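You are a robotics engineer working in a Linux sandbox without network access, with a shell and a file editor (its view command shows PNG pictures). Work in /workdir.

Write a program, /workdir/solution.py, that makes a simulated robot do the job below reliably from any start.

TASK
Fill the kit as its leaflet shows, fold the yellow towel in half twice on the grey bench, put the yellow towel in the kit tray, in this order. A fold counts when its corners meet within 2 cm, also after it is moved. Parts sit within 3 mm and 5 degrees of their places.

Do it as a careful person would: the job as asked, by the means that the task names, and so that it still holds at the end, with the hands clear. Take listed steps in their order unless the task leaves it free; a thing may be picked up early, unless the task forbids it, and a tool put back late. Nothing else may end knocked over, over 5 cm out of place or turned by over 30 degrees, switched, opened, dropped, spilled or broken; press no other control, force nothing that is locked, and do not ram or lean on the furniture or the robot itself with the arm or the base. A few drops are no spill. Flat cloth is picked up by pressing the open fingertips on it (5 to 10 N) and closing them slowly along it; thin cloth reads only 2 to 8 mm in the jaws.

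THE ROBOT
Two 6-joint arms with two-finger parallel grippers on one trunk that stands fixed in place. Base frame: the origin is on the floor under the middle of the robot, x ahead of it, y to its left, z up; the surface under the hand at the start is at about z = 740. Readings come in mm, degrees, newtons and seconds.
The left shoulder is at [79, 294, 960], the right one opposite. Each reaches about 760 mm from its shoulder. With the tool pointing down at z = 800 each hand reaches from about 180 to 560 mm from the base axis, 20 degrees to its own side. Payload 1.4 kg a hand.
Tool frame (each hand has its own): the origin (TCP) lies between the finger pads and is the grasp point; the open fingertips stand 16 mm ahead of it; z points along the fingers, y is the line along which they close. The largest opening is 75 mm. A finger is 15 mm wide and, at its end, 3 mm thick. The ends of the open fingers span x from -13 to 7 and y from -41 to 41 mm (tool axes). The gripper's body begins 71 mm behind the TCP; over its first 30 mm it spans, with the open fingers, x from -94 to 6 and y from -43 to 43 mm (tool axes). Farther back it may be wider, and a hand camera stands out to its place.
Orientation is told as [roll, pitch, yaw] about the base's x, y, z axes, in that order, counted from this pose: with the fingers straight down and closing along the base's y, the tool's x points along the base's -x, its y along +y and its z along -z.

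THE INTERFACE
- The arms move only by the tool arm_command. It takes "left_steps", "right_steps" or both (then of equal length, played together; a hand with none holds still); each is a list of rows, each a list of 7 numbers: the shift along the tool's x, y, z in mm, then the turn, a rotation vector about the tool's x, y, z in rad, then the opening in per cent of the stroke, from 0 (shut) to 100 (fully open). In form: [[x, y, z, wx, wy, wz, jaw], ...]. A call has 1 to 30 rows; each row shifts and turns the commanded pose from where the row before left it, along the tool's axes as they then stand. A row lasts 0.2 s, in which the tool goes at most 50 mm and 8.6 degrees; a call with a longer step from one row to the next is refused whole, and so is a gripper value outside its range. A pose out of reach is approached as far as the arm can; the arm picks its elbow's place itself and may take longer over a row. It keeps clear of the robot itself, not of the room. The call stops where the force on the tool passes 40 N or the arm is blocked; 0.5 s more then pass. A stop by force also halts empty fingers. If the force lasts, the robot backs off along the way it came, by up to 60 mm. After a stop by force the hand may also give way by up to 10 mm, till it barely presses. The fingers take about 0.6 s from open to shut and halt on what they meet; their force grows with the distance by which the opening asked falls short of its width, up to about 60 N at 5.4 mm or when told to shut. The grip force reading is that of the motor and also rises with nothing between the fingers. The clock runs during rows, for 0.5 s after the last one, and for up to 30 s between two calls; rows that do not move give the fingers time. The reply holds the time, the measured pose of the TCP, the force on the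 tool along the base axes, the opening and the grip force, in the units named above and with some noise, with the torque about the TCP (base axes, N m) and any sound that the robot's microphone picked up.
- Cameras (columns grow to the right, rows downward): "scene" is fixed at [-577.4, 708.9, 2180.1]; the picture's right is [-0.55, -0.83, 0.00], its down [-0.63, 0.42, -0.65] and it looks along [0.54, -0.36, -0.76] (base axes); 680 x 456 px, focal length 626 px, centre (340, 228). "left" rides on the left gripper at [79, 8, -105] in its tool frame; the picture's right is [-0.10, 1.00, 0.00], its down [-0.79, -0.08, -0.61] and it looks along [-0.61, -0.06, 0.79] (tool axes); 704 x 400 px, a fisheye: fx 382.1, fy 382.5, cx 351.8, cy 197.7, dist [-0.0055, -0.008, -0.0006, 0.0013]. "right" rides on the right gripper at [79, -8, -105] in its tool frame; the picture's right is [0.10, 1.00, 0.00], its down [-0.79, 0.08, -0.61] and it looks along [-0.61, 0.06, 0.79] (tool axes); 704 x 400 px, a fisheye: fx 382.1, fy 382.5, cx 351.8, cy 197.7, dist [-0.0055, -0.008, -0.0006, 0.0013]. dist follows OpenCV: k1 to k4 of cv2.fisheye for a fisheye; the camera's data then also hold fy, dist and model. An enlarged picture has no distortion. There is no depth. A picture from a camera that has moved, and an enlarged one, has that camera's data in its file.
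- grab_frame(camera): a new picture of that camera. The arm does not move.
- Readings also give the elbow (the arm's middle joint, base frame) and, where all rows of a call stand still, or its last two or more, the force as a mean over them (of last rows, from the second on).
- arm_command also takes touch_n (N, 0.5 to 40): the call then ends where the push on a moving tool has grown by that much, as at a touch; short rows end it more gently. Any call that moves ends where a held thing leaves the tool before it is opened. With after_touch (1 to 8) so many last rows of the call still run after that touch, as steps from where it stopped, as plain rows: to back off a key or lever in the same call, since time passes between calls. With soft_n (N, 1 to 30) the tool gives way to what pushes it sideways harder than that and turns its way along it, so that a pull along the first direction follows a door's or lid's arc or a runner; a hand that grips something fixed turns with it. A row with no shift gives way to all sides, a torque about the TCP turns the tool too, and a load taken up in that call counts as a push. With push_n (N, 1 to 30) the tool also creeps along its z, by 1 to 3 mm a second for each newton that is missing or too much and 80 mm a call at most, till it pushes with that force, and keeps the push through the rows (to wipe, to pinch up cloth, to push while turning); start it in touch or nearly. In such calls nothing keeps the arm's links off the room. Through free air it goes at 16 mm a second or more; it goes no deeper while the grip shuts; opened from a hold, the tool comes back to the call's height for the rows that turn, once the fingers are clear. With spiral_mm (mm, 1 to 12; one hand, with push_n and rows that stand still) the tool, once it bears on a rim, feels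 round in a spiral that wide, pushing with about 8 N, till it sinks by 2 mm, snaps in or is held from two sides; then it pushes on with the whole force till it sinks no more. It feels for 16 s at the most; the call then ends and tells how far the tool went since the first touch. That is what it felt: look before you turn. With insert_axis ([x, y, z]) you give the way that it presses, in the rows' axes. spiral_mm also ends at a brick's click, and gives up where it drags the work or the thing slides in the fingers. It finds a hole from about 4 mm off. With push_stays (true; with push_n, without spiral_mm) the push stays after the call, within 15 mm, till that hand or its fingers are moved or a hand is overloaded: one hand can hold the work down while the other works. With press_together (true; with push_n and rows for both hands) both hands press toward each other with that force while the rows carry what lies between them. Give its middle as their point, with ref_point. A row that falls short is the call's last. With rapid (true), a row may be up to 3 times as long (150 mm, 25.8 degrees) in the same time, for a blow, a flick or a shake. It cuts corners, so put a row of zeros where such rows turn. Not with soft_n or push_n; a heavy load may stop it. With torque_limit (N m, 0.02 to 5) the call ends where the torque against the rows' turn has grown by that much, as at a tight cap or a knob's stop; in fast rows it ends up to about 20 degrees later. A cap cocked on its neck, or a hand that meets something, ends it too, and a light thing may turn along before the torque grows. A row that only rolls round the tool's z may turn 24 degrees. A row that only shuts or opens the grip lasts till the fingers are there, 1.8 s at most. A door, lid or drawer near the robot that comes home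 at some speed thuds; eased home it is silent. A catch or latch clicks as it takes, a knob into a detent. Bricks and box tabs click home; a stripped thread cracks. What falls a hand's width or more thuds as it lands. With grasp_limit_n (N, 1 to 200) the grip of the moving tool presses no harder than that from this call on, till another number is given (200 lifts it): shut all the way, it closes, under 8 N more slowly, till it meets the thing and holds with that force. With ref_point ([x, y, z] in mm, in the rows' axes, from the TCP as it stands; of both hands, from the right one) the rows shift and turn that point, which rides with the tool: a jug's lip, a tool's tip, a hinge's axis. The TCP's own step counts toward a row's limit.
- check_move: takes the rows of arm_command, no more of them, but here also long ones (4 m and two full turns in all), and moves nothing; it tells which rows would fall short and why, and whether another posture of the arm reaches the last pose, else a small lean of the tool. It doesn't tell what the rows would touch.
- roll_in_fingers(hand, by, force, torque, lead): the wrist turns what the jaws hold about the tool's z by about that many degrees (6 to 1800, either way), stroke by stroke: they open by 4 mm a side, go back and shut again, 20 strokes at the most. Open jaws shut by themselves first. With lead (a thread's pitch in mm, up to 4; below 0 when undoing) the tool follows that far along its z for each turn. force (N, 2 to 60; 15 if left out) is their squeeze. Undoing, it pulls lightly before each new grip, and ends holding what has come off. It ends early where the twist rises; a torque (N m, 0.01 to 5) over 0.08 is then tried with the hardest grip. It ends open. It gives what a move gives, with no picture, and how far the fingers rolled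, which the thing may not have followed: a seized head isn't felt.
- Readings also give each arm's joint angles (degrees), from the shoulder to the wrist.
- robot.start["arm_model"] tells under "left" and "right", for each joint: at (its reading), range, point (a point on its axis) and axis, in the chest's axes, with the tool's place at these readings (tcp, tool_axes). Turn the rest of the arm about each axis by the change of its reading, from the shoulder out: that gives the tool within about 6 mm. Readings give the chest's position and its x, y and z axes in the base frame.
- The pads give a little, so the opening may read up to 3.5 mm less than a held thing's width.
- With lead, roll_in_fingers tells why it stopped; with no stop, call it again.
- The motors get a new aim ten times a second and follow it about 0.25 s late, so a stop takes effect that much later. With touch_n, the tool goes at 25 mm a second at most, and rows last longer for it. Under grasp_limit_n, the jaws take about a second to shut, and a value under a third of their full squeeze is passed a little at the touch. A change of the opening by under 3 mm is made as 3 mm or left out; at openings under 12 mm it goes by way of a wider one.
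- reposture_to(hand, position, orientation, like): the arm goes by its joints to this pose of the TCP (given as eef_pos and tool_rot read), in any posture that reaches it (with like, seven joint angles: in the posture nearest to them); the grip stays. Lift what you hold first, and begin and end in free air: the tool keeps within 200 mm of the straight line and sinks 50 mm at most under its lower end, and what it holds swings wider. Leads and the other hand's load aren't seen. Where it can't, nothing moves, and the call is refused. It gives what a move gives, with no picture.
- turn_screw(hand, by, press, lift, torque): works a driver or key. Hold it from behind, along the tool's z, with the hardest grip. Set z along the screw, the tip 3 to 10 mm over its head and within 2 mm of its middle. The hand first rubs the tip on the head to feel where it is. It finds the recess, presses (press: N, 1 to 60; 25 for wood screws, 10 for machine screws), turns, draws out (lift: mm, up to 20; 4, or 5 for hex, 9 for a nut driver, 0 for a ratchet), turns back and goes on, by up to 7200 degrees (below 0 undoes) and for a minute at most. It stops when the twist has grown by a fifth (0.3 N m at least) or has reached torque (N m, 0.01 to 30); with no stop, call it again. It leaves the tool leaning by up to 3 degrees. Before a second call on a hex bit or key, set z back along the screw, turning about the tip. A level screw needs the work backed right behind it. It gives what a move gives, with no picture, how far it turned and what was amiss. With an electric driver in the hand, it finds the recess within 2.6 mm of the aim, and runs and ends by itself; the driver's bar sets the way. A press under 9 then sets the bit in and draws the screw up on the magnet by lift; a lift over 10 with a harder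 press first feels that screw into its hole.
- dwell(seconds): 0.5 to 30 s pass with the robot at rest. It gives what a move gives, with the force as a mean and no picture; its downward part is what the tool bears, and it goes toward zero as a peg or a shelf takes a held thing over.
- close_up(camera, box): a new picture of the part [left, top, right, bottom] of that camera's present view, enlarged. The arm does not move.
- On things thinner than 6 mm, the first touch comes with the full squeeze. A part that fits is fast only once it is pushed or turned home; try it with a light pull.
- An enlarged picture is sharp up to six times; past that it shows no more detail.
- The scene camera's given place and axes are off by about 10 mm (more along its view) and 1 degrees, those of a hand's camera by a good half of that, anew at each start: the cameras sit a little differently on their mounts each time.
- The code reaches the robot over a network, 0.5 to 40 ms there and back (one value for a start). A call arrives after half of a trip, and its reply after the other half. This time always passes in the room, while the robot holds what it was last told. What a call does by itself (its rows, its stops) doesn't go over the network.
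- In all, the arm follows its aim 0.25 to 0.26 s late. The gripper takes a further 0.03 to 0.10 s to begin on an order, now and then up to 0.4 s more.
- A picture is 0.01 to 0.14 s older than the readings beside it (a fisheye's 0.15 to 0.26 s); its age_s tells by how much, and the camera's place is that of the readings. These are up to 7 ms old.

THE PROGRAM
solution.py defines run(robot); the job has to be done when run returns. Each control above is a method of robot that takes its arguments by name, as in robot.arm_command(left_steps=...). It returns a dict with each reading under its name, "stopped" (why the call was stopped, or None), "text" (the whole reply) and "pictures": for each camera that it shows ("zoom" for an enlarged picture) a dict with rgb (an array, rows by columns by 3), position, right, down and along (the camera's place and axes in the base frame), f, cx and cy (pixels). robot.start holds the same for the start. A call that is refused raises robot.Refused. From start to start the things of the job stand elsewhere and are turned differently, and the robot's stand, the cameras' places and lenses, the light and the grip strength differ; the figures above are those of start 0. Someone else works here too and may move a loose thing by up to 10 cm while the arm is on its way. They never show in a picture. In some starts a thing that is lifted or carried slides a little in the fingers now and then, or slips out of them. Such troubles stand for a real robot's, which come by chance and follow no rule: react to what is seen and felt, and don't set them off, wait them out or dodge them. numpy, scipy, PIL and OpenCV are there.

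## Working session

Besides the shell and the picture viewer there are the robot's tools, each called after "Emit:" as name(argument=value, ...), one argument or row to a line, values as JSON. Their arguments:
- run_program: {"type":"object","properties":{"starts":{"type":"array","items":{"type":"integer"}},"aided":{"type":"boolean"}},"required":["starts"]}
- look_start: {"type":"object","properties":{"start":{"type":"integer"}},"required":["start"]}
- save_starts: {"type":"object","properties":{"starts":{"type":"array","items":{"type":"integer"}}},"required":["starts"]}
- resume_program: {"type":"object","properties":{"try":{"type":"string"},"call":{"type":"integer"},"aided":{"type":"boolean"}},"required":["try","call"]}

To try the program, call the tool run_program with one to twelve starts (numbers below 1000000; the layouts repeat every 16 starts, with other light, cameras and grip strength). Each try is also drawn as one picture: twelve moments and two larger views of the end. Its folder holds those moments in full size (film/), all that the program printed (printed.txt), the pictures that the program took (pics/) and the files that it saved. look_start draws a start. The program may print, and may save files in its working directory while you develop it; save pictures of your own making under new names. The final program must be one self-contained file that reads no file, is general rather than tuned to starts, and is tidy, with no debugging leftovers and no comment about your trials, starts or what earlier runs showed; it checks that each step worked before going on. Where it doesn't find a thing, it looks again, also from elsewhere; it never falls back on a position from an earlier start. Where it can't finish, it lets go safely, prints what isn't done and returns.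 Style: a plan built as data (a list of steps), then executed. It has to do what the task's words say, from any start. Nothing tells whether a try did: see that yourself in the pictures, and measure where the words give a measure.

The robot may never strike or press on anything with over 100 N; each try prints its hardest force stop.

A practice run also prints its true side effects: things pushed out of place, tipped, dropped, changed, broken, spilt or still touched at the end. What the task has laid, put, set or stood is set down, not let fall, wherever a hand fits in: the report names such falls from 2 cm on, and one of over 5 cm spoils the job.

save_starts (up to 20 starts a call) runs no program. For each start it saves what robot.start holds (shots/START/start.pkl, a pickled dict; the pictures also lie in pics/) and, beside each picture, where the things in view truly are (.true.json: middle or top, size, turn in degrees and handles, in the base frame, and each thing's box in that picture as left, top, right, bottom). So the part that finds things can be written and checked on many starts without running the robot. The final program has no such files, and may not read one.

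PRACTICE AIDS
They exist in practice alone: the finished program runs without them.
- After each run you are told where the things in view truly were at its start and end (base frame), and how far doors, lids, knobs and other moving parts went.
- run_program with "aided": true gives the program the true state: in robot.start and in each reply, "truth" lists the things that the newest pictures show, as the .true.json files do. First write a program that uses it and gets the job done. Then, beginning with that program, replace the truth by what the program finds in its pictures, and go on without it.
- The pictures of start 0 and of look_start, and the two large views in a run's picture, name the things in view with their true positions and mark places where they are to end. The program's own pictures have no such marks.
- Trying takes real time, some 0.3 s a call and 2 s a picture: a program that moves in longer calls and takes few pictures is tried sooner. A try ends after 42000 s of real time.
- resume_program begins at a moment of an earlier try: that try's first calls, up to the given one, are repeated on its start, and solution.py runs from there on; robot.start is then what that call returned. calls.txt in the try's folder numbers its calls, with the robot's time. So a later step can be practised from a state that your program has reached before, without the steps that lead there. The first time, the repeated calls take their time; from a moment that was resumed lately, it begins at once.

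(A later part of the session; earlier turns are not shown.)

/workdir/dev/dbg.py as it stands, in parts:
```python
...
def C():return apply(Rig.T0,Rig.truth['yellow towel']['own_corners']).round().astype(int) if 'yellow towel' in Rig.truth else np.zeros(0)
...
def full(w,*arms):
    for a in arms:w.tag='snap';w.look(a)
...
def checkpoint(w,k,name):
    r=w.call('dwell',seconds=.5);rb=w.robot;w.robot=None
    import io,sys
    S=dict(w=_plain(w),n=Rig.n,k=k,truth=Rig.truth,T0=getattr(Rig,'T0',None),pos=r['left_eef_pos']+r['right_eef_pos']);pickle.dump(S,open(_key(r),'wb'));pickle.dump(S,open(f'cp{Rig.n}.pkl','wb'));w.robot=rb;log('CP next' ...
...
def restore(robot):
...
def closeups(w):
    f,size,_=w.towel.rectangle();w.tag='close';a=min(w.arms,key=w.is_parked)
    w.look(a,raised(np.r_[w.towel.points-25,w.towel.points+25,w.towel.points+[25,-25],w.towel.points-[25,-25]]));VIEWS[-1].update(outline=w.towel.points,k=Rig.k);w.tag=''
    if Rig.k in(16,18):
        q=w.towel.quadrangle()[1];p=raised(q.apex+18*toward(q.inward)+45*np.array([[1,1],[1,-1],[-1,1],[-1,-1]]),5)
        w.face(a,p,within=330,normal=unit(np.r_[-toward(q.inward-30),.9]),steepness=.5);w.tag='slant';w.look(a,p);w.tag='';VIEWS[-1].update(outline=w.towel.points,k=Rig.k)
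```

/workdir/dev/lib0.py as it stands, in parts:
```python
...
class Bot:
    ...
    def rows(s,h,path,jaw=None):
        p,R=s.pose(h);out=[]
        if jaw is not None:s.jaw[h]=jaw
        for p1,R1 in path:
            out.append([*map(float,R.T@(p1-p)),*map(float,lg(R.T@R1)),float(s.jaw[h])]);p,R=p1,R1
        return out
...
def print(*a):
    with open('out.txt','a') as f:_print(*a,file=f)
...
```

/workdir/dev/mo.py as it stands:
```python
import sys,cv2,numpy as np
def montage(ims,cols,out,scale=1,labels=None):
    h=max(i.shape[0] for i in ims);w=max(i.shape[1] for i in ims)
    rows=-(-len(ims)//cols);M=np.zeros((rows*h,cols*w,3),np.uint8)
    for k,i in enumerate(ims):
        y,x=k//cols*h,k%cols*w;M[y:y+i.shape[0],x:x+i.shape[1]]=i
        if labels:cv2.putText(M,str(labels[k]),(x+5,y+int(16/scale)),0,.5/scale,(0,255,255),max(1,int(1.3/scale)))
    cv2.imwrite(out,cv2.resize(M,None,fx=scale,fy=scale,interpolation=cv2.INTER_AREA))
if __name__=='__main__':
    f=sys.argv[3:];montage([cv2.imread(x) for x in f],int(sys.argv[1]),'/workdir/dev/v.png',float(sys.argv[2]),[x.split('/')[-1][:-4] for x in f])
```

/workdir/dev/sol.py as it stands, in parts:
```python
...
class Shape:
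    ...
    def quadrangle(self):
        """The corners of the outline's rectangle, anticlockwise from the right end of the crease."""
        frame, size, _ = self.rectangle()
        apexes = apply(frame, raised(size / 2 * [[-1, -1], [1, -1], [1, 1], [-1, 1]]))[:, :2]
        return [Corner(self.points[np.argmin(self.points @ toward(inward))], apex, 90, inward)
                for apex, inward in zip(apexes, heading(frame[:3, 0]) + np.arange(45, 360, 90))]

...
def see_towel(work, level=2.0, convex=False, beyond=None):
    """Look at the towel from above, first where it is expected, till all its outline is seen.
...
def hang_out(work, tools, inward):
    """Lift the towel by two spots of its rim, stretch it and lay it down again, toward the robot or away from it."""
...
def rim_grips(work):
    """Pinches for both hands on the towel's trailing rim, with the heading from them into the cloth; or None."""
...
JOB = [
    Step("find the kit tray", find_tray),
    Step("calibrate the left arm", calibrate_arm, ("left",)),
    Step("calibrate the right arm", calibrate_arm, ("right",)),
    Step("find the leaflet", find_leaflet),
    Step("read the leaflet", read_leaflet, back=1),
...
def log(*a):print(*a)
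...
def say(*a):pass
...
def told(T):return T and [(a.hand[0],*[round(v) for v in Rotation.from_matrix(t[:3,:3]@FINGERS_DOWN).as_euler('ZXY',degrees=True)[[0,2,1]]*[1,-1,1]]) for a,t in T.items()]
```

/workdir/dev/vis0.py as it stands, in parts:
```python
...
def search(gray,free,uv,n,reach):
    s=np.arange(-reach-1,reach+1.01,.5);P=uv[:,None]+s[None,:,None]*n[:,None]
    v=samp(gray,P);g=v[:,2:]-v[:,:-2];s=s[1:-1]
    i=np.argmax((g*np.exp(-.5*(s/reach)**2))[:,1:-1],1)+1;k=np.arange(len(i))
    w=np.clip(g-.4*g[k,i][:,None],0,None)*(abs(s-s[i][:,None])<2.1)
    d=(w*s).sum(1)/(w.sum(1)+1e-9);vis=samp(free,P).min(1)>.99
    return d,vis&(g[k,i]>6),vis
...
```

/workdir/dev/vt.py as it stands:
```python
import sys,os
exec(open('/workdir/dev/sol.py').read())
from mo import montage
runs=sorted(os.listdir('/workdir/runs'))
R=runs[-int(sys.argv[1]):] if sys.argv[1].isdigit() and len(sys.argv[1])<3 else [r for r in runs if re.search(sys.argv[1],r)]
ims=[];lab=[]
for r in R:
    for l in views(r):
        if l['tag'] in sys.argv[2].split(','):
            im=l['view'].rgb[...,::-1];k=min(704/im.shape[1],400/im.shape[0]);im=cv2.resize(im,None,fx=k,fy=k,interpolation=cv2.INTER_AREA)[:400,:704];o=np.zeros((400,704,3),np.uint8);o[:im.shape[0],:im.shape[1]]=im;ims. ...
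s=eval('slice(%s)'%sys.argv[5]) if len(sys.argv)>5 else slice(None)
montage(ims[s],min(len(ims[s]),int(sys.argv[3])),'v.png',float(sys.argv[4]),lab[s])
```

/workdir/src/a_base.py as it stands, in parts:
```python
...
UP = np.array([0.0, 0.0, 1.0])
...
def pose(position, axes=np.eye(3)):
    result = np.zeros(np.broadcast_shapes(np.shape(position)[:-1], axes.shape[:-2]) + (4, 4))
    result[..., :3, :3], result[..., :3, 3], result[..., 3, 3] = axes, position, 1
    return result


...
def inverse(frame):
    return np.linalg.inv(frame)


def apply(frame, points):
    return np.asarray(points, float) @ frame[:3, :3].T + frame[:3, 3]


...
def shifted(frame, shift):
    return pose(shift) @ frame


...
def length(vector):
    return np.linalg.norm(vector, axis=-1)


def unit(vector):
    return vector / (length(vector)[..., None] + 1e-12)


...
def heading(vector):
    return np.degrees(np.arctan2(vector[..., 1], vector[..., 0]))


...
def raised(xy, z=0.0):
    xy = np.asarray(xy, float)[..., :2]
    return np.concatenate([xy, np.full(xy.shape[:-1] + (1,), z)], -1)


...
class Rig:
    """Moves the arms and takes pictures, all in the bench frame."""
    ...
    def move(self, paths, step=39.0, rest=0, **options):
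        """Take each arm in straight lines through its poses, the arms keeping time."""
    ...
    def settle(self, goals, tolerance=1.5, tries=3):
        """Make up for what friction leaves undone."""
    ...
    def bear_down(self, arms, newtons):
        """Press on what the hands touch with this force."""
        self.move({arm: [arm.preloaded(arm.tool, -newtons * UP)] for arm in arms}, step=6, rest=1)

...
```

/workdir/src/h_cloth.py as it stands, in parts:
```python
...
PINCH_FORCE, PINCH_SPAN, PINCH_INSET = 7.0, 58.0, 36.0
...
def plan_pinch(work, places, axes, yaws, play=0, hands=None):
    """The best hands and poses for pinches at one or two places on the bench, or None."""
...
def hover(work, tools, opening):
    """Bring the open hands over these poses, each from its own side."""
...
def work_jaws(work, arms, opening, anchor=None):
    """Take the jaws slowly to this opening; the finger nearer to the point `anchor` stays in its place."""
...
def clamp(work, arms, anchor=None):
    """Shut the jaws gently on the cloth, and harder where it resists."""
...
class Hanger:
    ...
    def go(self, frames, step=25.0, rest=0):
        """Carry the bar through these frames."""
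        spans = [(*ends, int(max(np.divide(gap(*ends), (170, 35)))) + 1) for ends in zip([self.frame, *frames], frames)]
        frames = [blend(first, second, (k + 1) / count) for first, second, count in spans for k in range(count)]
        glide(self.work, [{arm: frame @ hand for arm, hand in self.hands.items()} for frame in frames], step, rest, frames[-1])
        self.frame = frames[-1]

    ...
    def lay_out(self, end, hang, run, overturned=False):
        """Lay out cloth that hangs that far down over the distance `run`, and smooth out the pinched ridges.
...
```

```bash
cd /workdir; cut -c1-220 runs/161_start0/out.txt | grep -v "STOP\|touch\|press\| bar " ; cd dev && python3 vt.py ^161 snap,close 3 0.75
```

```text
362: shape 0.94 [-17. 18.] 176 [306. 322.] 13 [17, 4, -8, 5] [[126,-149,4],[-188,-146,2],[-160,187,1],[111,140,1]]
362: pair [-123. 146. -147. -109.] 256 -5 ['l', 73, 0, 0, 'r', -83, -9, 0]
371: pinch 'l', 5.0 'r', 2.9
373: taut 286.02 267.78
373: release ['l', 99, -15, 0, 'r', -97, -21, 0]
374: hung 2.6/12.6N z307 2.5/5.0N z309 [[-213,-102,50],[-236,-101,292],[-231,201,277],[-254,208,79]]
375: laid 2.6/11.7N z58 2.5/4.6N z58 [[-148,-110,1],[56,-101,45],[65,197,31],[-131,207,27]]
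379: open 74.8/0.1N z4 74.9/0.4N z4 [[-131,-116,1],[68,-95,4],[60,197,4],[-116,201,27]]
381: open 9.7/0.1N z1 9.8/0.8N z2 [[-96,-124,1],[111,-99,3],[113,206,4],[-92,192,27]]
385: free 0.0/46.4N z113 0.0/46.1N z114 [[-97,-124,1],[140,-109,3],[126,211,8],[-92,192,27]]
394: shape 0.85 [32. 48.] -178 [272. 333.] 17 [5, 20, 6, -2] [[-97,-124,1],[140,-109,3],[126,211,8],[-92,192,27]]
395: slacks [34.4 39.5] [-12, 24, -12, -17]
395: smooth ['l', 39, 0, 0, 'r', 39, 24, 0] 45
399: stroked 0.0/45.9N z2 0.0/45.9N z4 [[-99,-96,1],[141,-109,2],[116,212,7],[-105,209,28]]
400: stroked 0.0/46.4N z-0 0.0/45.8N z5 [[-85,-115,1],[155,-121,2],[114,207,8],[-100,200,21]]
405: shape 0.8 [38. 46.] -175 [259. 325.] 17 [8, 5, 9, -14] [[-85,-115,1],[149,-117,3],[115,206,8],[-100,200,21]]
405: slacks [56. 26.6] [-12, -1, -14, -17]
405: smooth ['l', -37, 15, 0, 'r', -37, 0, 0] 62
409: stroked 0.0/46.4N z3 0.0/45.6N z2 [[-100,-144,1],[140,-121,3],[114,206,4],[-112,184,21]]
410: stroked 0.0/45.8N z4 0.0/46.4N z-0 [[-91,-122,1],[144,-105,3],[136,230,2],[-97,204,21]]
415: shape 0.85 [38. 55.] -178 [271. 332.] 8 [-1, 12, 1, -1] [[-91,-122,1],[144,-104,3],[131,227,6],[-97,205,21]]
415: slacks [24.4 36.7] [-12, -4, -12, -17]
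415: smooth ['l', 42, 0, 0, 'r', 42, 27, 0] 43
419: stroked 0.0/46.2N z2 0.0/46.5N z4 [[-95,-101,1],[145,-104,3],[122,227,6],[-97,214,31]]
420: stroked 0.0/45.2N z0 0.0/46.4N z5 [[-87,-109,1],[154,-114,2],[122,220,7],[-99,210,20]]
429: shape 0.83 [40. 56.] -177 [264. 328.] 11 [4, 4, 8, -10] [[-87,-109,1],[148,-110,3],[122,220,7],[-99,211,20]]
429: slacks [44.7 25.2] [-12, -5, -10, -16]
429: smooth ['l', -37, 15, 0, 'r', -37, 0, 0] 51
433: stroked 0.0/46.3N z3 0.0/45.6N z2 [[-99,-134,1],[140,-112,3],[123,218,10],[-108,195,20]]
434: stroked 0.0/45.5N z4 0.0/45.9N z-0 [[-92,-120,1],[142,-101,3],[132,233,2],[-100,207,20]]
442: shape 0.84 [37. 58.] -177 [269. 329.] 8 [-2, 11, -1, 0] [[-92,-120,1],[143,-101,3],[128,232,7],[-100,207,20]]
442: slacks [24.4 39.5] [-12, -7, -13, -16]
442: FAIL the towel does not lie flat
444: CP next 12 x t 1028.0 236
450: shape 0.85 [38. 56.] -178 [270. 330.] 8 [-4, 9, -1, 0] [[-92,-120,1],[143,-101,3],[128,232,7],[-100,207,20]]
450: pair [-65. 176. -56. -79.] 255 2 ['l', 80, 0, 0, 'r', -76, 0, 0]
459: pinch 'l', 3.2 'r', 2.5
461: taut 286.83 266.49
461: release ['l', 78, 0, 0, 'r', -78, 0, 0]
462: hung 3.0/11.6N z299 2.5/12.7N z307 [[219,-107,289],[251,-106,60],[230,220,57],[218,200,273]]
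463: laid 3.0/11.5N z54 2.5/12.1N z54 [[-90,-108,35],[151,-104,1],[142,230,1],[-107,204,35]]
466: open 74.9/0.1N z2 75.0/0.0N z2 [[-71,-109,1],[158,-90,1],[134,245,1],[-142,207,16]]
469: free 0.0/42.9N z111 0.0/46.4N z111 [[-103,-116,1],[157,-90,1],[129,243,1],[-148,200,17]]
474: shape 0.85 [10. 64.] 6 [272. 332.] 11 [8, 7, 3, 7] [[-103,-116,1],[157,-90,1],[129,243,1],[-148,200,17]]
475: CP next 11 x t 1123.2 367
475: slacks [34.3 37.4] [-9, -16, -12, -11]
475: smooth ['r', 46, 21, 0, 'l', 46, 0, 0] 43
479: stroked 0.0/42.8N z2 0.0/45.3N z3 [[-136,-113,1],[161,-92,1],[129,243,1],[-153,208,18]]
480: stroked 0.0/42.8N z1 0.0/45.6N z4 [[-140,-116,1],[174,-100,1],[143,236,1],[-158,214,0]]
489: shape 0.97 [5. 57.] 4 [309. 333.] 8 [6, 0, 4, 8] [[-140,-116,1],[170,-101,1],[145,235,1],[-155,210,17]]
489: slacks [8.4 6.4] [-12, -15, -15, -12]
490: real time 399
```

View /workdir/dev/v.png

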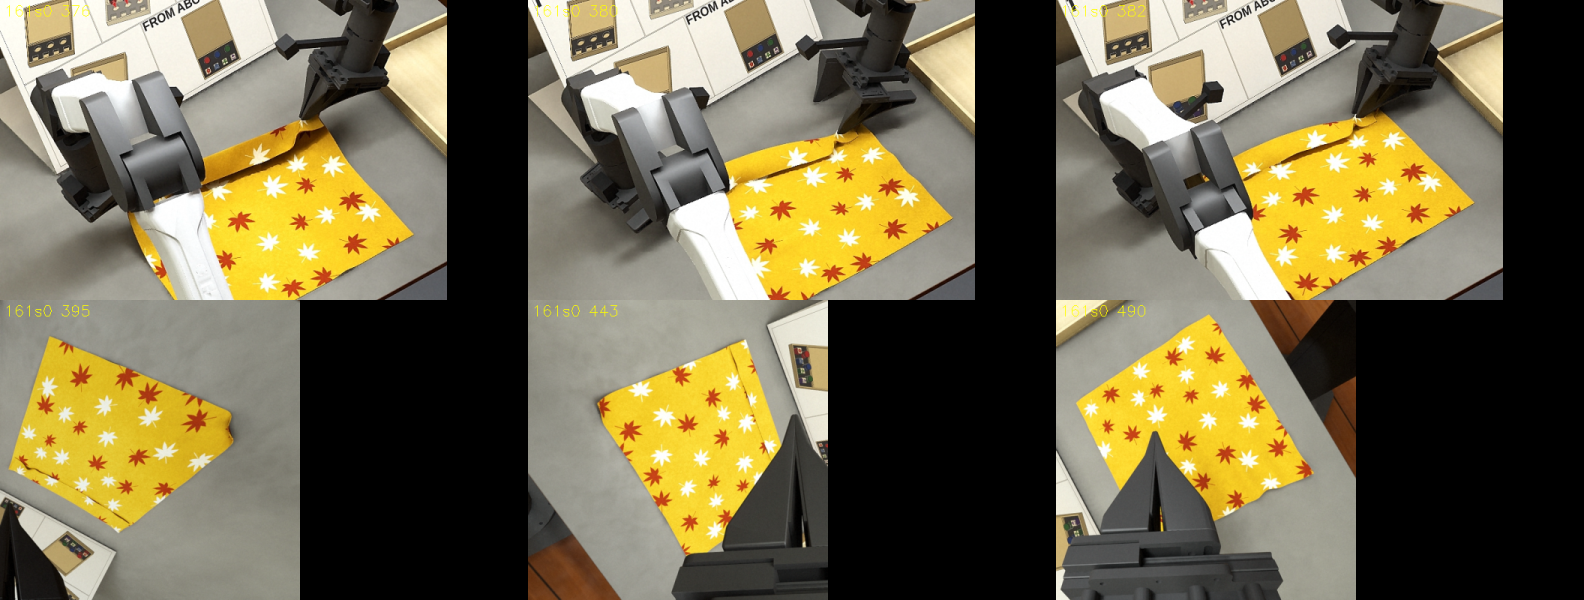

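```bash
cd /workdir && cat dev/w7.py; python3 dev/w7.py '^15[3-9]' | cut -c1-230
```

```text
import sys,os,re,numpy as np
for r in sorted(os.listdir('/workdir/runs')):
    if not re.search(sys.argv[1],r):continue
    k=3;last=None;n=0
    for l in open(f'/workdir/runs/{r}/out.txt'):
        w=l.split()
        if 'CP next' in l:k=int(w[3])
        elif w[1:2]==['shape']:
            c=re.search(r'(\[\[.*\]\])$',l.strip());e=re.search(r'SPREAD (\d+)',l);m=re.search(r'\] -?\d+ \[(\S+?)\.? (\S+?)\.?\] (\d+) (\[.*?\])?',l)
            if k in(10,11) and c and not e:last=(np.array(eval(c[1])),m.groups(),w[0])
            elif k==13 and c and not e and last:
                c=np.array(eval(c[1]));d=np.linalg.norm(c[:,None]-c,axis=-1)+np.eye(4)*999;p=last[0]
                print('\n',r[:3],r[9:],last[2],'x'.join(last[1][:2])+'/'+last[1][2],last[1][3],sl,'sides',np.linalg.norm((p-np.roll(p,1,0))[:,:2],axis=1).round().astype(int),'z',p[:,2],'F1','x'.join(m.groups()[:2])+'/'+m[3],'e %d,%d'%(d.min(),d.min(1).max()),end='')
            elif k in(16,19) and e:print(' >',e[1],end='')
        elif w[1:2]==['slacks']:sl=[round(float(x)) for x in re.search(r'\[(.*?)\]',l)[1].split()]

 154 1 255: 313x334/3 [1, -1, 3, 18] [0, 12] sides [333 315 338 317] z [7 1 1 2] F1 155x336/6 e 3,15 > 17 > 13
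 154 10 296: 333x314/7 [-1, 6, 6, 6] [0, 7] sides [337 308 332 315] z [5 1 2 1] F1 167x317/4 e 4,13 > 58 > 12
 154 11 370: 330x313/5 [0, 1, 6, 5] [4, 4] sides [331 315 326 313] z [10  1  1  1] F1 166x324/12 e 19,42
 154 12 447: 310x333/11 [12, 5, 2, 5] [11, 8] sides [314 313 331 290] z [1 1 4 1] F1 156x336/6 e 8,23 > 68
 154 13 448: 323x311/8 [2, -4, 4, 8] [10, 9] sides [314 314 330 311] z [3 5 2 9] F1 165x323/15 e 21,48
 154 14 285: 304x334/6 [1, 1, 6, 4] [8, 6] sides [330 300 339 304] z [ 1  3  1 10] F1 157x337/3 e 6,11
 154 4 291: 329x310/7 [1, 5, 0, 3] [2, 9] sides [329 311 335 312] z [1 1 1 1] F1 167x316/3 e 2,5 > 31 > 24
 154 6 267: 320x314/5 [-1, -2, -7, 3] [-4, 5] sides [335 316 332 315] z [1 3 1 1] F1 175x321/9 e 22,38
 154 7 393: 316x330/4 [6, 4, 7, -2] [9, -2] sides [333 314 333 316] z [3 5 1 1] F1 155x332/5 e 9,41 > 23 > 15
 158 1 318: 310x333/8 [4, 5, 4, -1] [7, 2] sides [330 312 333 309] z [4 6 1 5] F1 157x336/5 e 5,5 > 18 > 16
 158 10 359: 313x332/8 [2, 2, 3, 4] [2, 3] sides [336 304 331 315] z [3 1 1 1] F1 157x338/5 e 3,5 > 17 > 13
 158 11 284: 334x315/6 [-2, 8, 1, 5] [-7, 6] sides [333 317 335 312] z [8 3 1 1] F1 169x315/3 e 4,14 > 36 > 13
 158 12 374: 303x332/13 [0, -6, 2, 9] [6, 7] sides [332 307 331 278] z [8 7 1 4] F1 156x332/12 e 4,15 > 32 > 26
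 158 14 296: 316x337/6 [3, 4, 8, 4] [3, 0] sides [327 311 333 306] z [ 1  6  1 10] F1 158x336/5 e 4,13
 158 3 429: 304x332/12 [0, 6, -2, -2] [1, 7] sides [330 308 330 312] z [10  2  1  1] F1 153x329/8 e 16,75
 158 6 272: 307x333/5 [1, 7, 3, 0] [4, 7] sides [335 313 332 309] z [5 1 1 1] F1 156x336/3 e 5,6 > 46 > 14
 158 7 285: 309x331/6 [3, 0, 0, 3] [3, 2] sides [331 314 335 315] z [2 8 1 1] F1 157x334/3 e 2,5 > 26 > 17
 159 11 275: 329x314/8 [-1, 3, 0, 6] [-2, 7] sides [329 316 328 316] z [1 1 6 1] F1 166x315/5 e 2,4 > 13 > 10
 159 12 331: 307x330/7 [6, -4, 2, 0] [10, -3] sides [331 303 330 314] z [ 2 16  1  6] F1 157x333/5 e 8,10 > 18 > 13
 159 13 492: 312x332/7 [2, 6, -3, 6] [-4, 9] sides [327 315 336 311] z [2 4 1 1] F1 157x337/2 e 4,5 > 21 > 18
 159 14 316: 315x336/7 [8, 4, 0, 5] [1, 1] sides [326 309 333 307] z [ 1 12  1 13] F1 157x335/6 e 18,22 > 24 > 25
 159 15 346: 312x331/5 [0, 2, 4, 6] [2, 6] sides [335 310 326 315] z [ 1 14  1  1] F1 158x336/4 e 3,7 > 16 > 11
 159 4 394: 311x331/7 [3, 6, -3, 6] [-1, 11] sides [331 310 332 314] z [1 1 1 1] F1 157x335/4 e 1,5 > 23 > 16
 159 6 311: 308x330/6 [1, 4, 1, 3] [3, 9] sides [332 309 330 311] z [3 1 1 7] F1 157x333/3 e 3,6
 159 7 343: 331x311/9 [6, -3, 4, 3] [9, -1] sides [333 315 324 311] z [ 1 17  1  1] F1 165x318/7 e 10,27 > 59 > 22
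```

```bash
cd /workdir && cat > dev/w8.py <<'E'
import sys,os,re,numpy as np
for r in sorted(os.listdir('/workdir/runs')):
    if not re.search(sys.argv[1],r):continue
    k=3;rows=[];tag='';hung=None
    for l in open(f'/workdir/runs/{r}/out.txt'):
        w=l.split()
        if 'CP next' in l:k=int(w[3])
        c=re.search(r'(\[\[.*\]\])$',l.strip())
        if k not in(10,11) or not c or 'SPREAD' in l:continue
        if w[1]=='hung':hung=np.array(eval(c[1]))[:,2]>200;tag='|'
        if w[1]=='shape' and float(w[2])>.7:
            z=np.array(eval(c[1]))[:,2]
            rows.append([(('|H' if h else '|t') if tag else '')+'%3d'%v for v,h in zip(z,hung if hung is not None else z)]);tag=''
    print(r)
    for i in range(4):
        if any(int(x[i][-3:])>8 for x in rows):print('  ',i,''.join(x[i] for x in rows))
E
python3 dev/w8.py '^15[489]'
```

```text
154_start0
   0 |H  9
154_start1
   0 |t  4 11  7
154_start10
154_start11
   0 |t  9|H 11 11 11 11 10
154_start12
154_start13
   3 |t 12 13 10 10 10 10|H 12  9  9  9
154_start14
   3 |H 17 16 10
154_start15
   3 |H  1  1  1  1|t  8 12  7  9 11 11|H  9  4  8  7  7  7|t  6
154_start3
   0 |H  4|t 12 11 11
154_start4
154_start6
154_start7
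   0 |t  5  4  4 10  9  9|H  2  1  3
   2 |H 10  1  1 -3 -3 -3|t  1  1  1
158_start0
158_start1
158_start10
158_start11
158_start12
   2 |t  1  1  1  1  1  1|H 20 18  1  1
158_start13
158_start14
   1 |H  8|t 12|H  5  6|t  4|H  3|t  5
   2 |H  1|t  1|H  1  1|t  1|H 14|t  1
   3 |t  1|H  1|t 10 10|H 10|t  6|H  1
158_start15
   3 |H 50
158_start3
   0 |H 12|t  6|H  7  7  6 10
158_start4
   0 |t  1|H 36  1  1|t  1|H 18  5  5|t  1|H  1
   1 |H  7|t  7  7  7|H 17|t 12  8  8|H 11|t  1
158_start6
   0 |H 15  7  5
158_start7
159_start0
   0 |H  5  7  7  6  2  2  4  4|t  3  4  4  3  4  3  3|H 19 28 19  6  3  3  2
159_start1
159_start10
   3 |H 18  3  1  1  2  2  2  2|H  5 12 12  9  8  7  7|t  9
159_start11
159_start12
   1 |t 16 15 16 16
159_start13
159_start14
   1 |t 14 15 12|H 16
   3 |H 13 12 13|t 14
159_start15
   1 |t 17 17 17 14
159_start3
159_start4
159_start6
   0 |H  6  4  3|t 28|H  3
   2 |t  3  2  1|H 21|t  1
   3 |H 28  6  7|H  2|t  1
159_start7
   1 |t 15 19 19 17
```

```bash
cd /workdir && ./ed <<'EOF'
h=F('h')
h.rep('''    def lay_out(self, end, hang, run, overturned=False):''','''    def lay_out(self, end, hang, run):''')
h.rep('''that leaves a pleat.
        Cloth that is laid on its other face is left with its hem on top instead, which the fingers roll out.
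        """
        self.work.hangings += 1
        pleat = 0 if overturned else 60
        beyond = end @ pose([1.5 * pleat - 50, 0, 0])
''','''that leaves a pleat.
        """
        self.work.hangings += 1
        beyond = end @ pose([40, 0, 0])
''')
h.rep('''end @ pose([pleat / 2, 0, 36]), end @ pose([pleat, 0, 3])], 7)''','''end @ pose([30, 0, 36]), end @ pose([60, 0, 3])], 7)''')
h.rep('''        if overturned:
            work_jaws(self.work, self.hands, 10, apply(end, [-hang, 0, 0]))
            say(self.work, 'open')
        self.go([end @ pose([pleat - 60, 0, 45])], 12)
''','''        self.go([end @ pose(45 * UP)], 12)
''')
h.sub('def pinch(work, tools','        clamp(work, tools)','''def press(work, tools, tolerance):
    """Set the fingertips down on the cloth and press on it."""
    near = {arm: shifted(tool, 10 * UP) for arm, tool in tools.items()}
    work.move({arm: [tool] for arm, tool in near.items()}, step=20, rest=1)
    work.settle(near, tolerance)
    work.move({arm: [shifted(arm.aim, -9 * UP)] for arm in tools}, step=6)
    work.bear_down(tools, PINCH_FORCE)
    log('press', *[(inverse(t) @ a.tool @ pose(16 * UP))[:3, 3] - 16 * UP for a, t in tools.items()])


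def pinch(work, tools, opening=PINCH_SPAN, tolerance=20):
    """Gather the cloth into a ridge between the fingertips; a hand that misses tries again, opened wider."""
    hover(work, tools, opening)
    for _ in range(3):
        press(work, tools, tolerance)
''')
i=F('i')
i.rep('''    overturned, work.tucked_under = work.tucked_under, False
    trailing = inward + 180 * overturned
''','')
i.rep('def hang_out(work, tools, inward):','def hang_out(work, tools, trailing):')
i.rep(', hang + 50, overturned)',', hang + 50)')
EOF
sed -n '/^def press/,/^def work_jaws/p' src/h_cloth.py
cat > dev/m5.py <<'E'
def uncurl(w,d,inset,span,close):
    tips=np.array([c.apex for c in w.towel.quadrangle()])[d::2]
    ways=unit(tips-tips[::-1]);axis=heading(ways[0])
    tools=plan_pinch(w,tips-inset*ways,[axis]*2,[(axis-90,axis+90)]*2,20)
    log('uncurl',inset,span,close,told(tools),tips.ravel().round())
    hover(w,tools,span);press(w,tools,2);say(w,'down');m=raised(tips.mean(0))
    work_jaws(w,tools,span-close,m);say(w,'arch');full(w,*tools)
    work_jaws(w,tools,span+3,m);say(w,'flat')
    w.move({a:[shifted(t,40*UP)] for a,t in tools.items()},step=10);say(w,'up');full(w,*tools)
@guarded
def run(robot):
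    w,k=restore(robot);Rig.k=10
    see_towel(w);t,i=rim_grips(w);hang_out(w,t,i+180)
    for Rig.k in (10,11,10,11):
        try:
            JOB[Rig.k].action(w)
            if Rig.k==11:break
        except Failure as e:log('FAIL',e);closeups(w)
    checkpoint(w,12,'x')
    c=C();p=c[np.argmax(c[:,2]),:2];d=np.argmin([length(q.apex-p) for q in w.towel.quadrangle()])%2
    for close in (8,16,28):
        uncurl(w,d,32,44,close);see_towel(w)
    uncurl(w,1-d,32,44,16);see_towel(w);closeups(w)
E
./mk.sh dev/m5.py
```

```text
def press(work, tools, tolerance):
    """Set the fingertips down on the cloth and press on it."""
    near = {arm: shifted(tool, 10 * UP) for arm, tool in tools.items()}
    work.move({arm: [tool] for arm, tool in near.items()}, step=20, rest=1)
    work.settle(near, tolerance)
    work.move({arm: [shifted(arm.aim, -9 * UP)] for arm in tools}, step=6)
    work.bear_down(tools, PINCH_FORCE)
    log('press', *[(inverse(t) @ a.tool @ pose(16 * UP))[:3, 3] - 16 * UP for a, t in tools.items()])


def pinch(work, tools, opening=PINCH_SPAN, tolerance=20):
    """Gather the cloth into a ridge between the fingertips; a hand that misses tries again, opened wider."""
    hover(work, tools, opening)
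    for _ in range(3):
        press(work, tools, tolerance)
        clamp(work, tools)
        tools = {arm: tool for arm, tool in tools.items() if not holds(arm)}
        if not tools:
            return
        full(work, *tools)
        work.move({arm: [shifted(tool, 25 * UP)] for arm, tool in tools.items()}, step=12)
        work.set_jaws({arm: STROKE for arm in tools})
    raise Failure("the fingers did not catch the cloth")


def work_jaws(work, arms, opening, anchor=None):
```

Emit:
resume_program(
  try="159_start0",
  call=359,
  aided=true,
)

```text
start 0: the program ran to its end; ended at 1409 s after 239 calls; force stops 0; side effects: none; picture: runs/162_start0/film.png
truly, at the start (base frame, mm): red plum stamp middle [372.0, -189.0, 760.0], turned 6.0 degrees; blue wave stamp middle [398.0, -303.0, 760.0], turned 167.0 degrees; green pine stamp middle [606.0, -168.0, 760.0], turned 37.0 degrees; purple iris stamp middle [316.0, -292.0, 760.0], turned 147.0 degrees; red ink jar middle [464.0, -340.0, 760.0], turned 137.0 degrees; blue ink jar middle [444.0, -231.0, 760.0], turned 59.0 degrees; green ink jar middle [509.0, -223.0, 760.0], turned 87.0 degrees; yellow towel middle [476.0, 320.0, 761.0], its own corners [[503.0, 335.0, 741.0], [512.0, 238.0, 748.0], [498.0, 262.0, 789.0], [377.0, 364.0, 741.0]], 28% lying open; grey bench top [585.0, 180.0, 740.0], turned 90.0 degrees; kit tray top [499.0, -5.0, 745.0], turned 90.0 degrees; kit tray middle [445.0, -5.0, 753.0], turned -90.0 degrees
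truly, at the end (base frame, mm): red plum stamp middle [314.0, -277.0, 765.0], turned -91.0 degrees; blue wave stamp middle [313.0, -329.0, 765.0], turned -91.0 degrees; green pine stamp middle [313.0, -381.0, 765.0], turned -91.0 degrees; purple iris stamp middle [311.0, -433.0, 765.0], turned -91.0 degrees; red ink jar middle [365.0, -292.0, 765.0], turned 119.0 degrees; blue ink jar middle [364.0, -356.0, 765.0], turned 130.0 degrees; green ink jar middle [363.0, -421.0, 765.0], turned 92.0 degrees; yellow towel middle [454.0, 48.0, 742.0], its own corners [[264.0, -81.0, 741.0], [567.0, -151.0, 743.0], [642.0, 173.0, 747.0], [355.0, 218.0, 764.0]], 100% lying open; grey bench top [585.0, 180.0, 740.0], turned 90.0 degrees; kit tray top [502.0, -358.0, 745.0], turned 89.0 degrees; kit tray middle [448.0, -357.0, 753.0], turned -91.0 degrees
```

```bash
cd /workdir; cut -c1-220 runs/162_start0/out.txt | grep -v "STOP\|touch\|press\| bar \|taut\|release" ; cd dev && python3 vt.py ^162 snap,close 4 0.6
```

```text
362: shape 0.94 [-18. 18.] 176 [306. 322.] 13 [17, 4, -8, 6] [[126,-149,4],[-188,-146,2],[-160,187,1],[111,140,1]]
362: pair [-123. 146. -147. -109.] 256 -5 ['l', 73, 0, 0, 'r', -83, -9, 0]
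371: pinch 'l', 2.8 'r', 2.2
374: hung 2.6/12.7N z303 2.2/12.2N z303 [[-197,-102,52],[-227,-105,287],[-220,208,279],[-245,203,91]]
375: laid 2.6/11.7N z55 2.2/11.8N z53 [[-112,-117,1],[71,-111,46],[78,208,34],[-99,198,27]]
378: open 74.5/0.0N z3 74.9/0.0N z4 [[-55,-108,1],[72,-75,3],[119,193,3],[-34,201,27]]
381: free 0.0/46.1N z113 0.0/42.4N z110 [[-49,-112,1],[81,-87,3],[107,201,14],[-33,199,27]]
389: shape 0.62 [45. 52.] -177 [210. 308.] 16 [8, 19, 4, -3] [[-49,-112,1],[81,-87,3],[107,201,14],[-33,199,27]]
389: pair [-16. 171. -16. -69.] 240 0 ['l', 78, -6, 0, 'r', -78, 0, 0]
398: pinch 'l', 2.6 'r', 3.2
401: hung 2.6/11.7N z300 3.2/11.8N z298 [[221,-107,297],[234,-97,45],[249,223,61],[206,190,312]]
402: laid 2.6/12.5N z54 3.1/12.0N z54 [[-87,-108,48],[149,-106,4],[144,218,14],[-86,195,69]]
405: open 74.8/0.2N z2 74.6/0.1N z18 [[-103,-107,1],[152,-105,5],[151,221,14],[-101,194,12]]
408: free 0.0/45.9N z110 0.0/46.3N z108 [[-115,-105,1],[153,-102,5],[151,225,13],[-117,199,19]]
417: shape 0.88 [11. 62.] 0 [290. 329.] 18 [16, 4, 3, 19] [[-115,-105,1],[153,-102,5],[151,225,13],[-117,199,19]]
417: slacks [32.4 38.9] [-14, -14, -14, 27]
417: smooth ['r', 45, 21, 0, 'l', 45, 0, 0] 45
421: stroked 0.0/46.2N z2 0.0/45.9N z3 [[-154,-96,1],[153,-102,5],[151,225,14],[-124,213,18]]
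422: stroked 0.0/46.1N z-0 0.0/45.8N z4 [[-143,-109,1],[173,-114,1],[159,217,14],[-131,211,22]]
431: shape 0.97 [12. 55.] 0 [309. 333.] 10 [9, -1, 6, 14] [[-143,-109,1],[170,-114,2],[160,217,14],[-131,211,22]]
431: slacks [13.2 11.2] [-12, -15, -16, 16]
431: FAIL the towel does not lie flat
441: shape 0.97 [12. 55.] 0 [309. 333.] 7 [6, -1, 6, 11] [[-143,-109,1],[170,-114,2],[160,217,14],[-131,211,22]]
441: pair [130. -75. 127. 180.] 255 181 ['r', 79, 27, 0, 'l', -77, 15, 0]
449: pinch 'r', 2.8 'l', 2.4
452: hung 2.4/12.5N z303 2.8/11.8N z304 [[-235,-137,92],[-217,-108,290],[-207,213,302],[-260,179,55]]
453: laid 2.4/11.7N z52 2.8/12.1N z53 [[-154,-120,1],[86,-113,44],[98,206,44],[-150,201,22]]
456: open 74.8/0.0N z7 75.0/0.0N z8 [[-150,-81,1],[84,-114,1],[121,208,15],[-100,235,22]]
459: free 0.0/42.0N z111 0.0/45.0N z107 [[-150,-81,1],[100,-110,1],[126,213,15],[-99,236,22]]
467: shape 0.79 [-3. 70.] 174 [260. 330.] 18 [19, 15, 6, 7] [[-150,-81,1],[100,-110,1],[126,213,15],[-99,236,22]]
467: slacks [56.8 51.6] [-10, 7, -12, -15]
467: smooth ['l', 29, 0, 0, 'r', 29, 9, 0] 58
472: stroked 0.0/42.0N z2 0.0/44.9N z3 [[-158,-77,1],[114,-132,9],[188,191,9],[-101,241,23]]
473: stroked 0.0/41.4N z1 0.0/45.3N z3 [[-174,-71,1],[129,-147,1],[195,179,8],[-101,253,0]]
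481: shape 0.98 [10. 57.] 167 [311. 334.] 8 [8, 12, 8, 1] [[-174,-71,1],[127,-145,1],[195,178,8],[-97,246,20]]
481: slacks [12.6 9.2] [-17, -1, -13, -17]
481: smooth ['l', -56, 27, 0, 'r', 124, 0, 0] 19
486: stroked 0.0/41.8N z4 0.0/45.3N z1 [[-178,-70,1],[127,-145,1],[197,178,6],[-98,246,19]]
487: stroked 0.0/41.2N z4 0.0/45.1N z0 [[-180,-76,1],[127,-145,1],[205,182,0],[-98,245,20]]
496: shape 1.0 [12. 56.] 167 [314. 336.] 7 [2, 10, 3, 4] [[-180,-76,1],[127,-145,1],[201,182,6],[-98,245,20]]
496: slacks [-1.9 7.5] [-14, -9, -13, -15]
498: CP next 12 x t 1204.5 471
498: uncurl 32 44 8 ['l', 30, 0, 0, 'r', 30, 12, 0] [-102. 255. 126. -143.]
505: down 43.8/0.1N z1 44.0/0.1N z2 [[-180,-76,1],[127,-145,0],[201,182,6],[-98,245,20]]
506: arch 34.7/0.0N z1 35.2/0.3N z3 [[-180,-75,1],[124,-140,0],[202,181,6],[-95,239,23]]
509: flat 46.7/0.1N z2 47.2/0.0N z3 [[-180,-75,1],[127,-145,0],[202,181,6],[-96,243,20]]
510: up 46.7/0.1N z41 47.3/0.0N z38 [[-180,-75,1],[124,-146,1],[202,181,5],[-99,244,20]]
523: shape 0.99 [11. 54.] 167 [313. 335.] 7 [1, 10, 2, 4] [[-180,-75,1],[124,-146,1],[202,181,5],[-99,244,20]]
523: uncurl 32 44 16 ['l', 30, 0, 0, 'r', 30, 12, 0] [-102. 253. 125. -145.]
531: down 43.6/0.1N z1 43.2/0.1N z2 [[-180,-75,1],[124,-146,0],[202,181,5],[-98,243,21]]
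532: arch 28.3/0.0N z1 28.2/0.3N z2 [[-181,-75,1],[118,-136,0],[202,179,5],[-91,229,24]]
535: flat 47.0/0.0N z1 47.0/0.0N z2 [[-181,-75,1],[124,-145,0],[202,180,6],[-95,237,22]]
536: up 47.0/0.0N z39 47.0/0.1N z40 [[-181,-75,1],[122,-146,1],[202,180,6],[-97,239,21]]
549: shape 0.99 [10. 54.] 166 [312. 336.] 13 [-1, 18, 4, 4] [[-181,-75,1],[122,-146,1],[202,180,6],[-97,239,21]]
549: uncurl 32 44 28 ['l', 29, 0, 0, 'r', 29, 12, 0] [-103. 254. 122. -146.]
556: down 43.0/0.0N z1 43.0/0.1N z3 [[-181,-75,1],[122,-146,0],[202,180,6],[-97,239,21]]
557: arch 15.2/0.0N z1 15.8/0.0N z3 [[-182,-74,1],[111,-128,0],[200,178,5],[-85,213,22]]
560: flat 46.9/0.1N z1 46.6/0.0N z2 [[-182,-75,1],[121,-145,0],[200,178,5],[-89,220,24]]
561: up 46.9/0.0N z40 46.6/0.1N z38 [[-182,-75,1],[121,-147,2],[200,178,5],[-91,223,24]]
571: shape 0.99 [11. 53.] 167 [313. 334.] 18 [3, 25, 3, 5] [[-182,-75,1],[121,-147,2],[200,178,5],[-91,223,24]]
571: uncurl 32 44 16 ['l', -57, 30, 0, 'r', 123, 0, 0] [202. 179. -180. -74.]
579: down 43.0/0.0N z3 42.6/0.0N z1 [[-183,-74,1],[121,-147,2],[201,177,0],[-91,223,24]]
580: arch 28.4/0.0N z4 27.7/0.0N z1 [[-176,-69,1],[122,-146,3],[190,171,1],[-90,223,24]]
583: flat 47.0/0.0N z3 47.4/0.1N z1 [[-180,-73,0],[122,-146,3],[202,178,0],[-90,223,24]]
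584: up 47.0/0.0N z37 47.4/0.1N z39 [[-181,-76,1],[122,-146,3],[197,178,7],[-90,223,24]]
597: shape 0.98 [11. 53.] 167 [314. 332.] 18 [2, 25, 1, 4] [[-181,-76,1],[122,-146,3],[197,178,7],[-90,223,24]]
598: real time 621
```

View /workdir/dev/v.png

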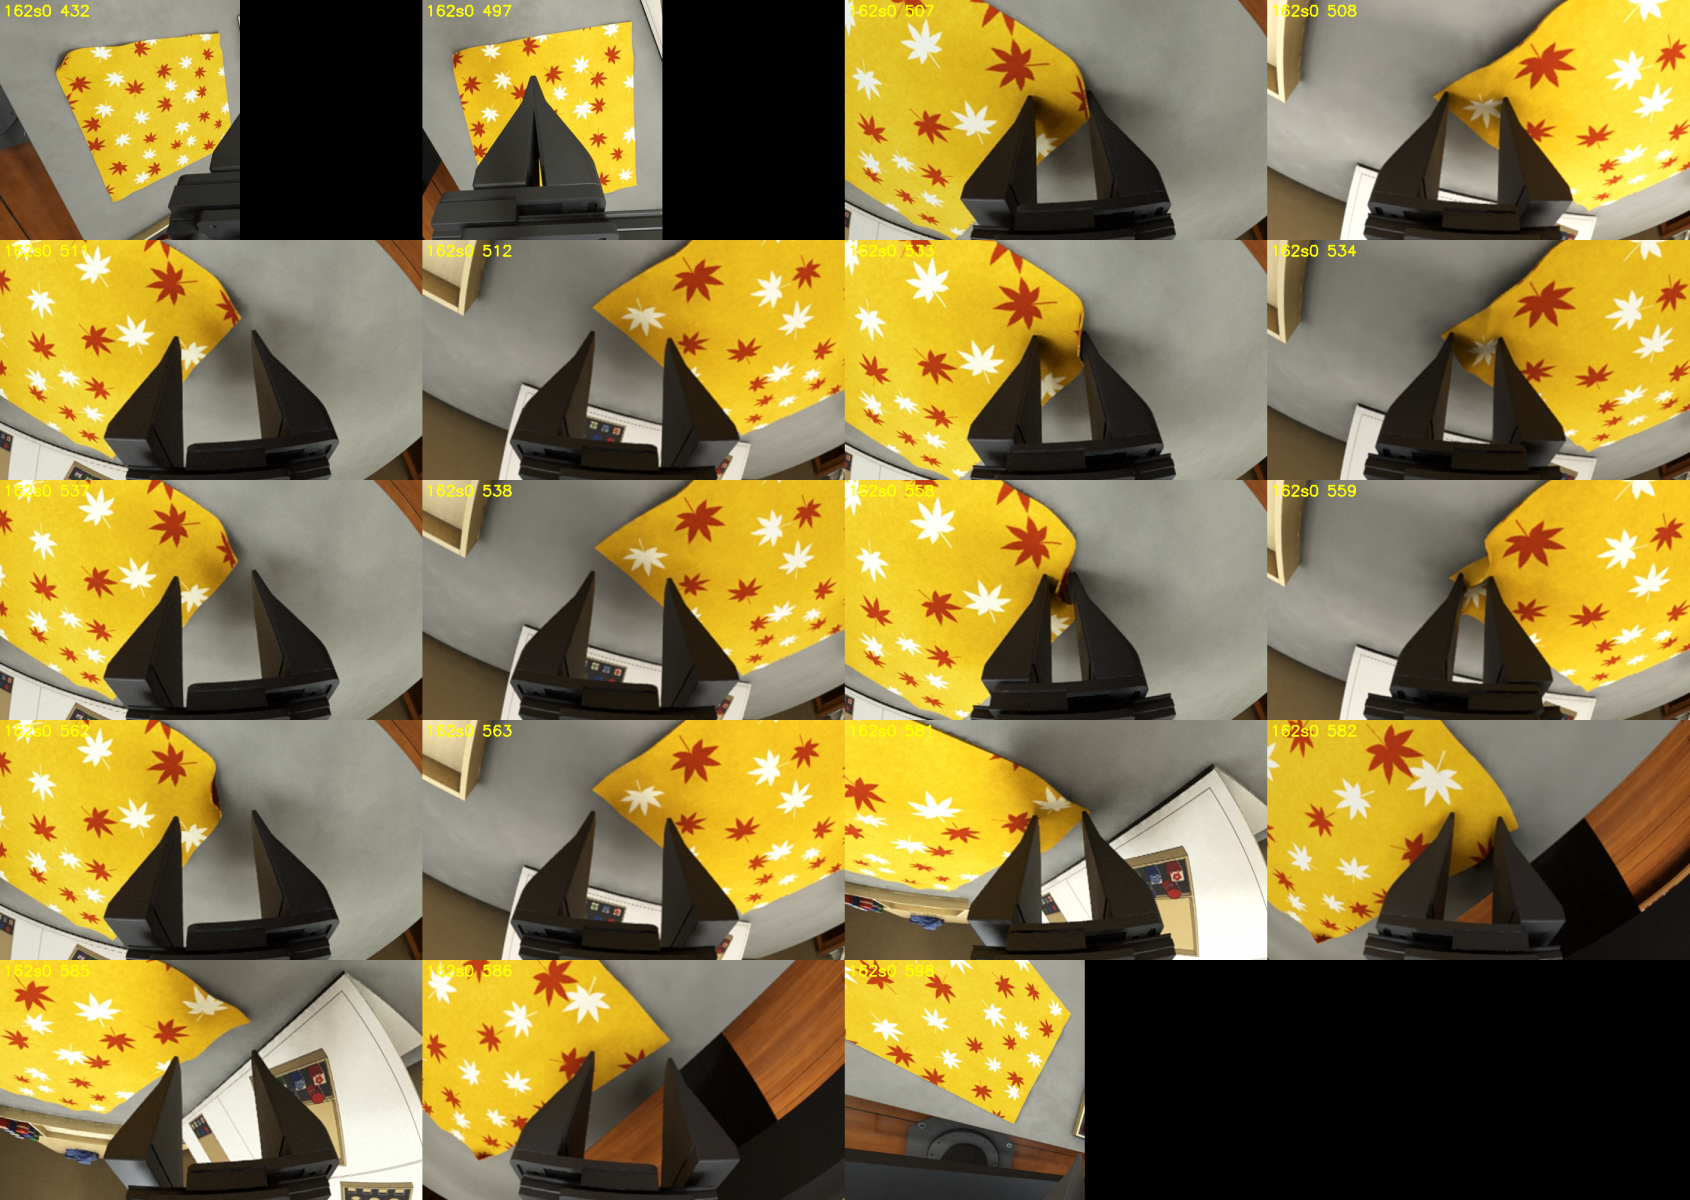

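```bash
cd /workdir && cat > dev/m5.py <<'E'
def uncurl(w,d,outer,span,shut):
    tips=np.array([c.apex for c in w.towel.quadrangle()])[d::2]
    ways=unit(tips-tips[::-1]);axis=heading(ways[0])
    tools=plan_pinch(w,tips-(outer+span-5)*ways,[axis]*2,[(axis-90,axis+90)]*2,20)
    log('uncurl',outer,span,shut,told(tools),tips.ravel().round());m=raised(tips.mean(0))
    hover(w,tools,10)
    near={a:shifted(t,7*UP) for a,t in tools.items()};w.move({a:[t] for a,t in near.items()},step=20,rest=1)
    work_jaws(w,tools,span,m);say(w,'brush')
    tools={a:shifted(t,raised(v)*(span-10)/2) for (a,t),v in zip(tools.items(),ways)}
    press(w,tools,1.5);say(w,'down');full(w,w.left)
    work_jaws(w,tools,shut,m);say(w,'arch');full(w,w.left)
    work_jaws(w,tools,span,m);say(w,'flat');full(w,w.left)
    w.move({a:[shifted(t,40*UP)] for a,t in tools.items()},step=10);say(w,'up');full(w,w.left)
@guarded
def run(robot):
    w,k=restore(robot);Rig.k=10
    c=C();p=c[np.argmax(c[:,2]),:2];d=np.argmin([length(q.apex-p) for q in w.towel.quadrangle()])%2
    for a in ((12,42,14),(12,42,4),(10,34,4),(12,52,4)):
        uncurl(w,d,*a)
    uncurl(w,1-d,12,42,4);see_towel(w);closeups(w)
E
./mk.sh dev/m5.py
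```

```text
(no output)
```

Emit:
resume_program(
  try="162_start0",
  call=498,
  aided=true,
)

```text
start 0: the program ran to its end; ended at 1363 s after 100 calls; force stops 0; side effects: none; picture: runs/163_start0/film.png
truly, at the start (base frame, mm): red plum stamp middle [372.0, -189.0, 760.0], turned 6.0 degrees; blue wave stamp middle [398.0, -303.0, 760.0], turned 167.0 degrees; green pine stamp middle [606.0, -168.0, 760.0], turned 37.0 degrees; purple iris stamp middle [316.0, -292.0, 760.0], turned 147.0 degrees; red ink jar middle [464.0, -340.0, 760.0], turned 137.0 degrees; blue ink jar middle [444.0, -231.0, 760.0], turned 59.0 degrees; green ink jar middle [509.0, -223.0, 760.0], turned 87.0 degrees; yellow towel middle [476.0, 320.0, 761.0], its own corners [[503.0, 335.0, 741.0], [512.0, 238.0, 748.0], [498.0, 262.0, 789.0], [377.0, 364.0, 741.0]], 28% lying open; grey bench top [585.0, 180.0, 740.0], turned 90.0 degrees; kit tray top [499.0, -5.0, 745.0], turned 90.0 degrees; kit tray middle [445.0, -5.0, 753.0], turned -90.0 degrees
truly, at the end (base frame, mm): red plum stamp middle [314.0, -277.0, 765.0], turned -91.0 degrees; blue wave stamp middle [313.0, -329.0, 765.0], turned -91.0 degrees; green pine stamp middle [313.0, -381.0, 765.0], turned -91.0 degrees; purple iris stamp middle [311.0, -433.0, 765.0], turned -91.0 degrees; red ink jar middle [365.0, -292.0, 765.0], turned 119.0 degrees; blue ink jar middle [364.0, -356.0, 765.0], turned 130.0 degrees; green ink jar middle [363.0, -421.0, 765.0], turned 92.0 degrees; yellow towel middle [456.0, 43.0, 742.0], its own corners [[265.0, -83.0, 741.0], [568.0, -152.0, 743.0], [642.0, 169.0, 746.0], [347.0, 241.0, 742.0]], 99% lying open; grey bench top [585.0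, 180.0, 740.0], turned 90.0 degrees; kit tray top [502.0, -358.0, 745.0], turned 89.0 degrees; kit tray middle [448.0, -357.0, 753.0], turned -91.0 degrees; kit leaflet middle [786.0, 47.0, 873.0], turned -83.0 degrees
```

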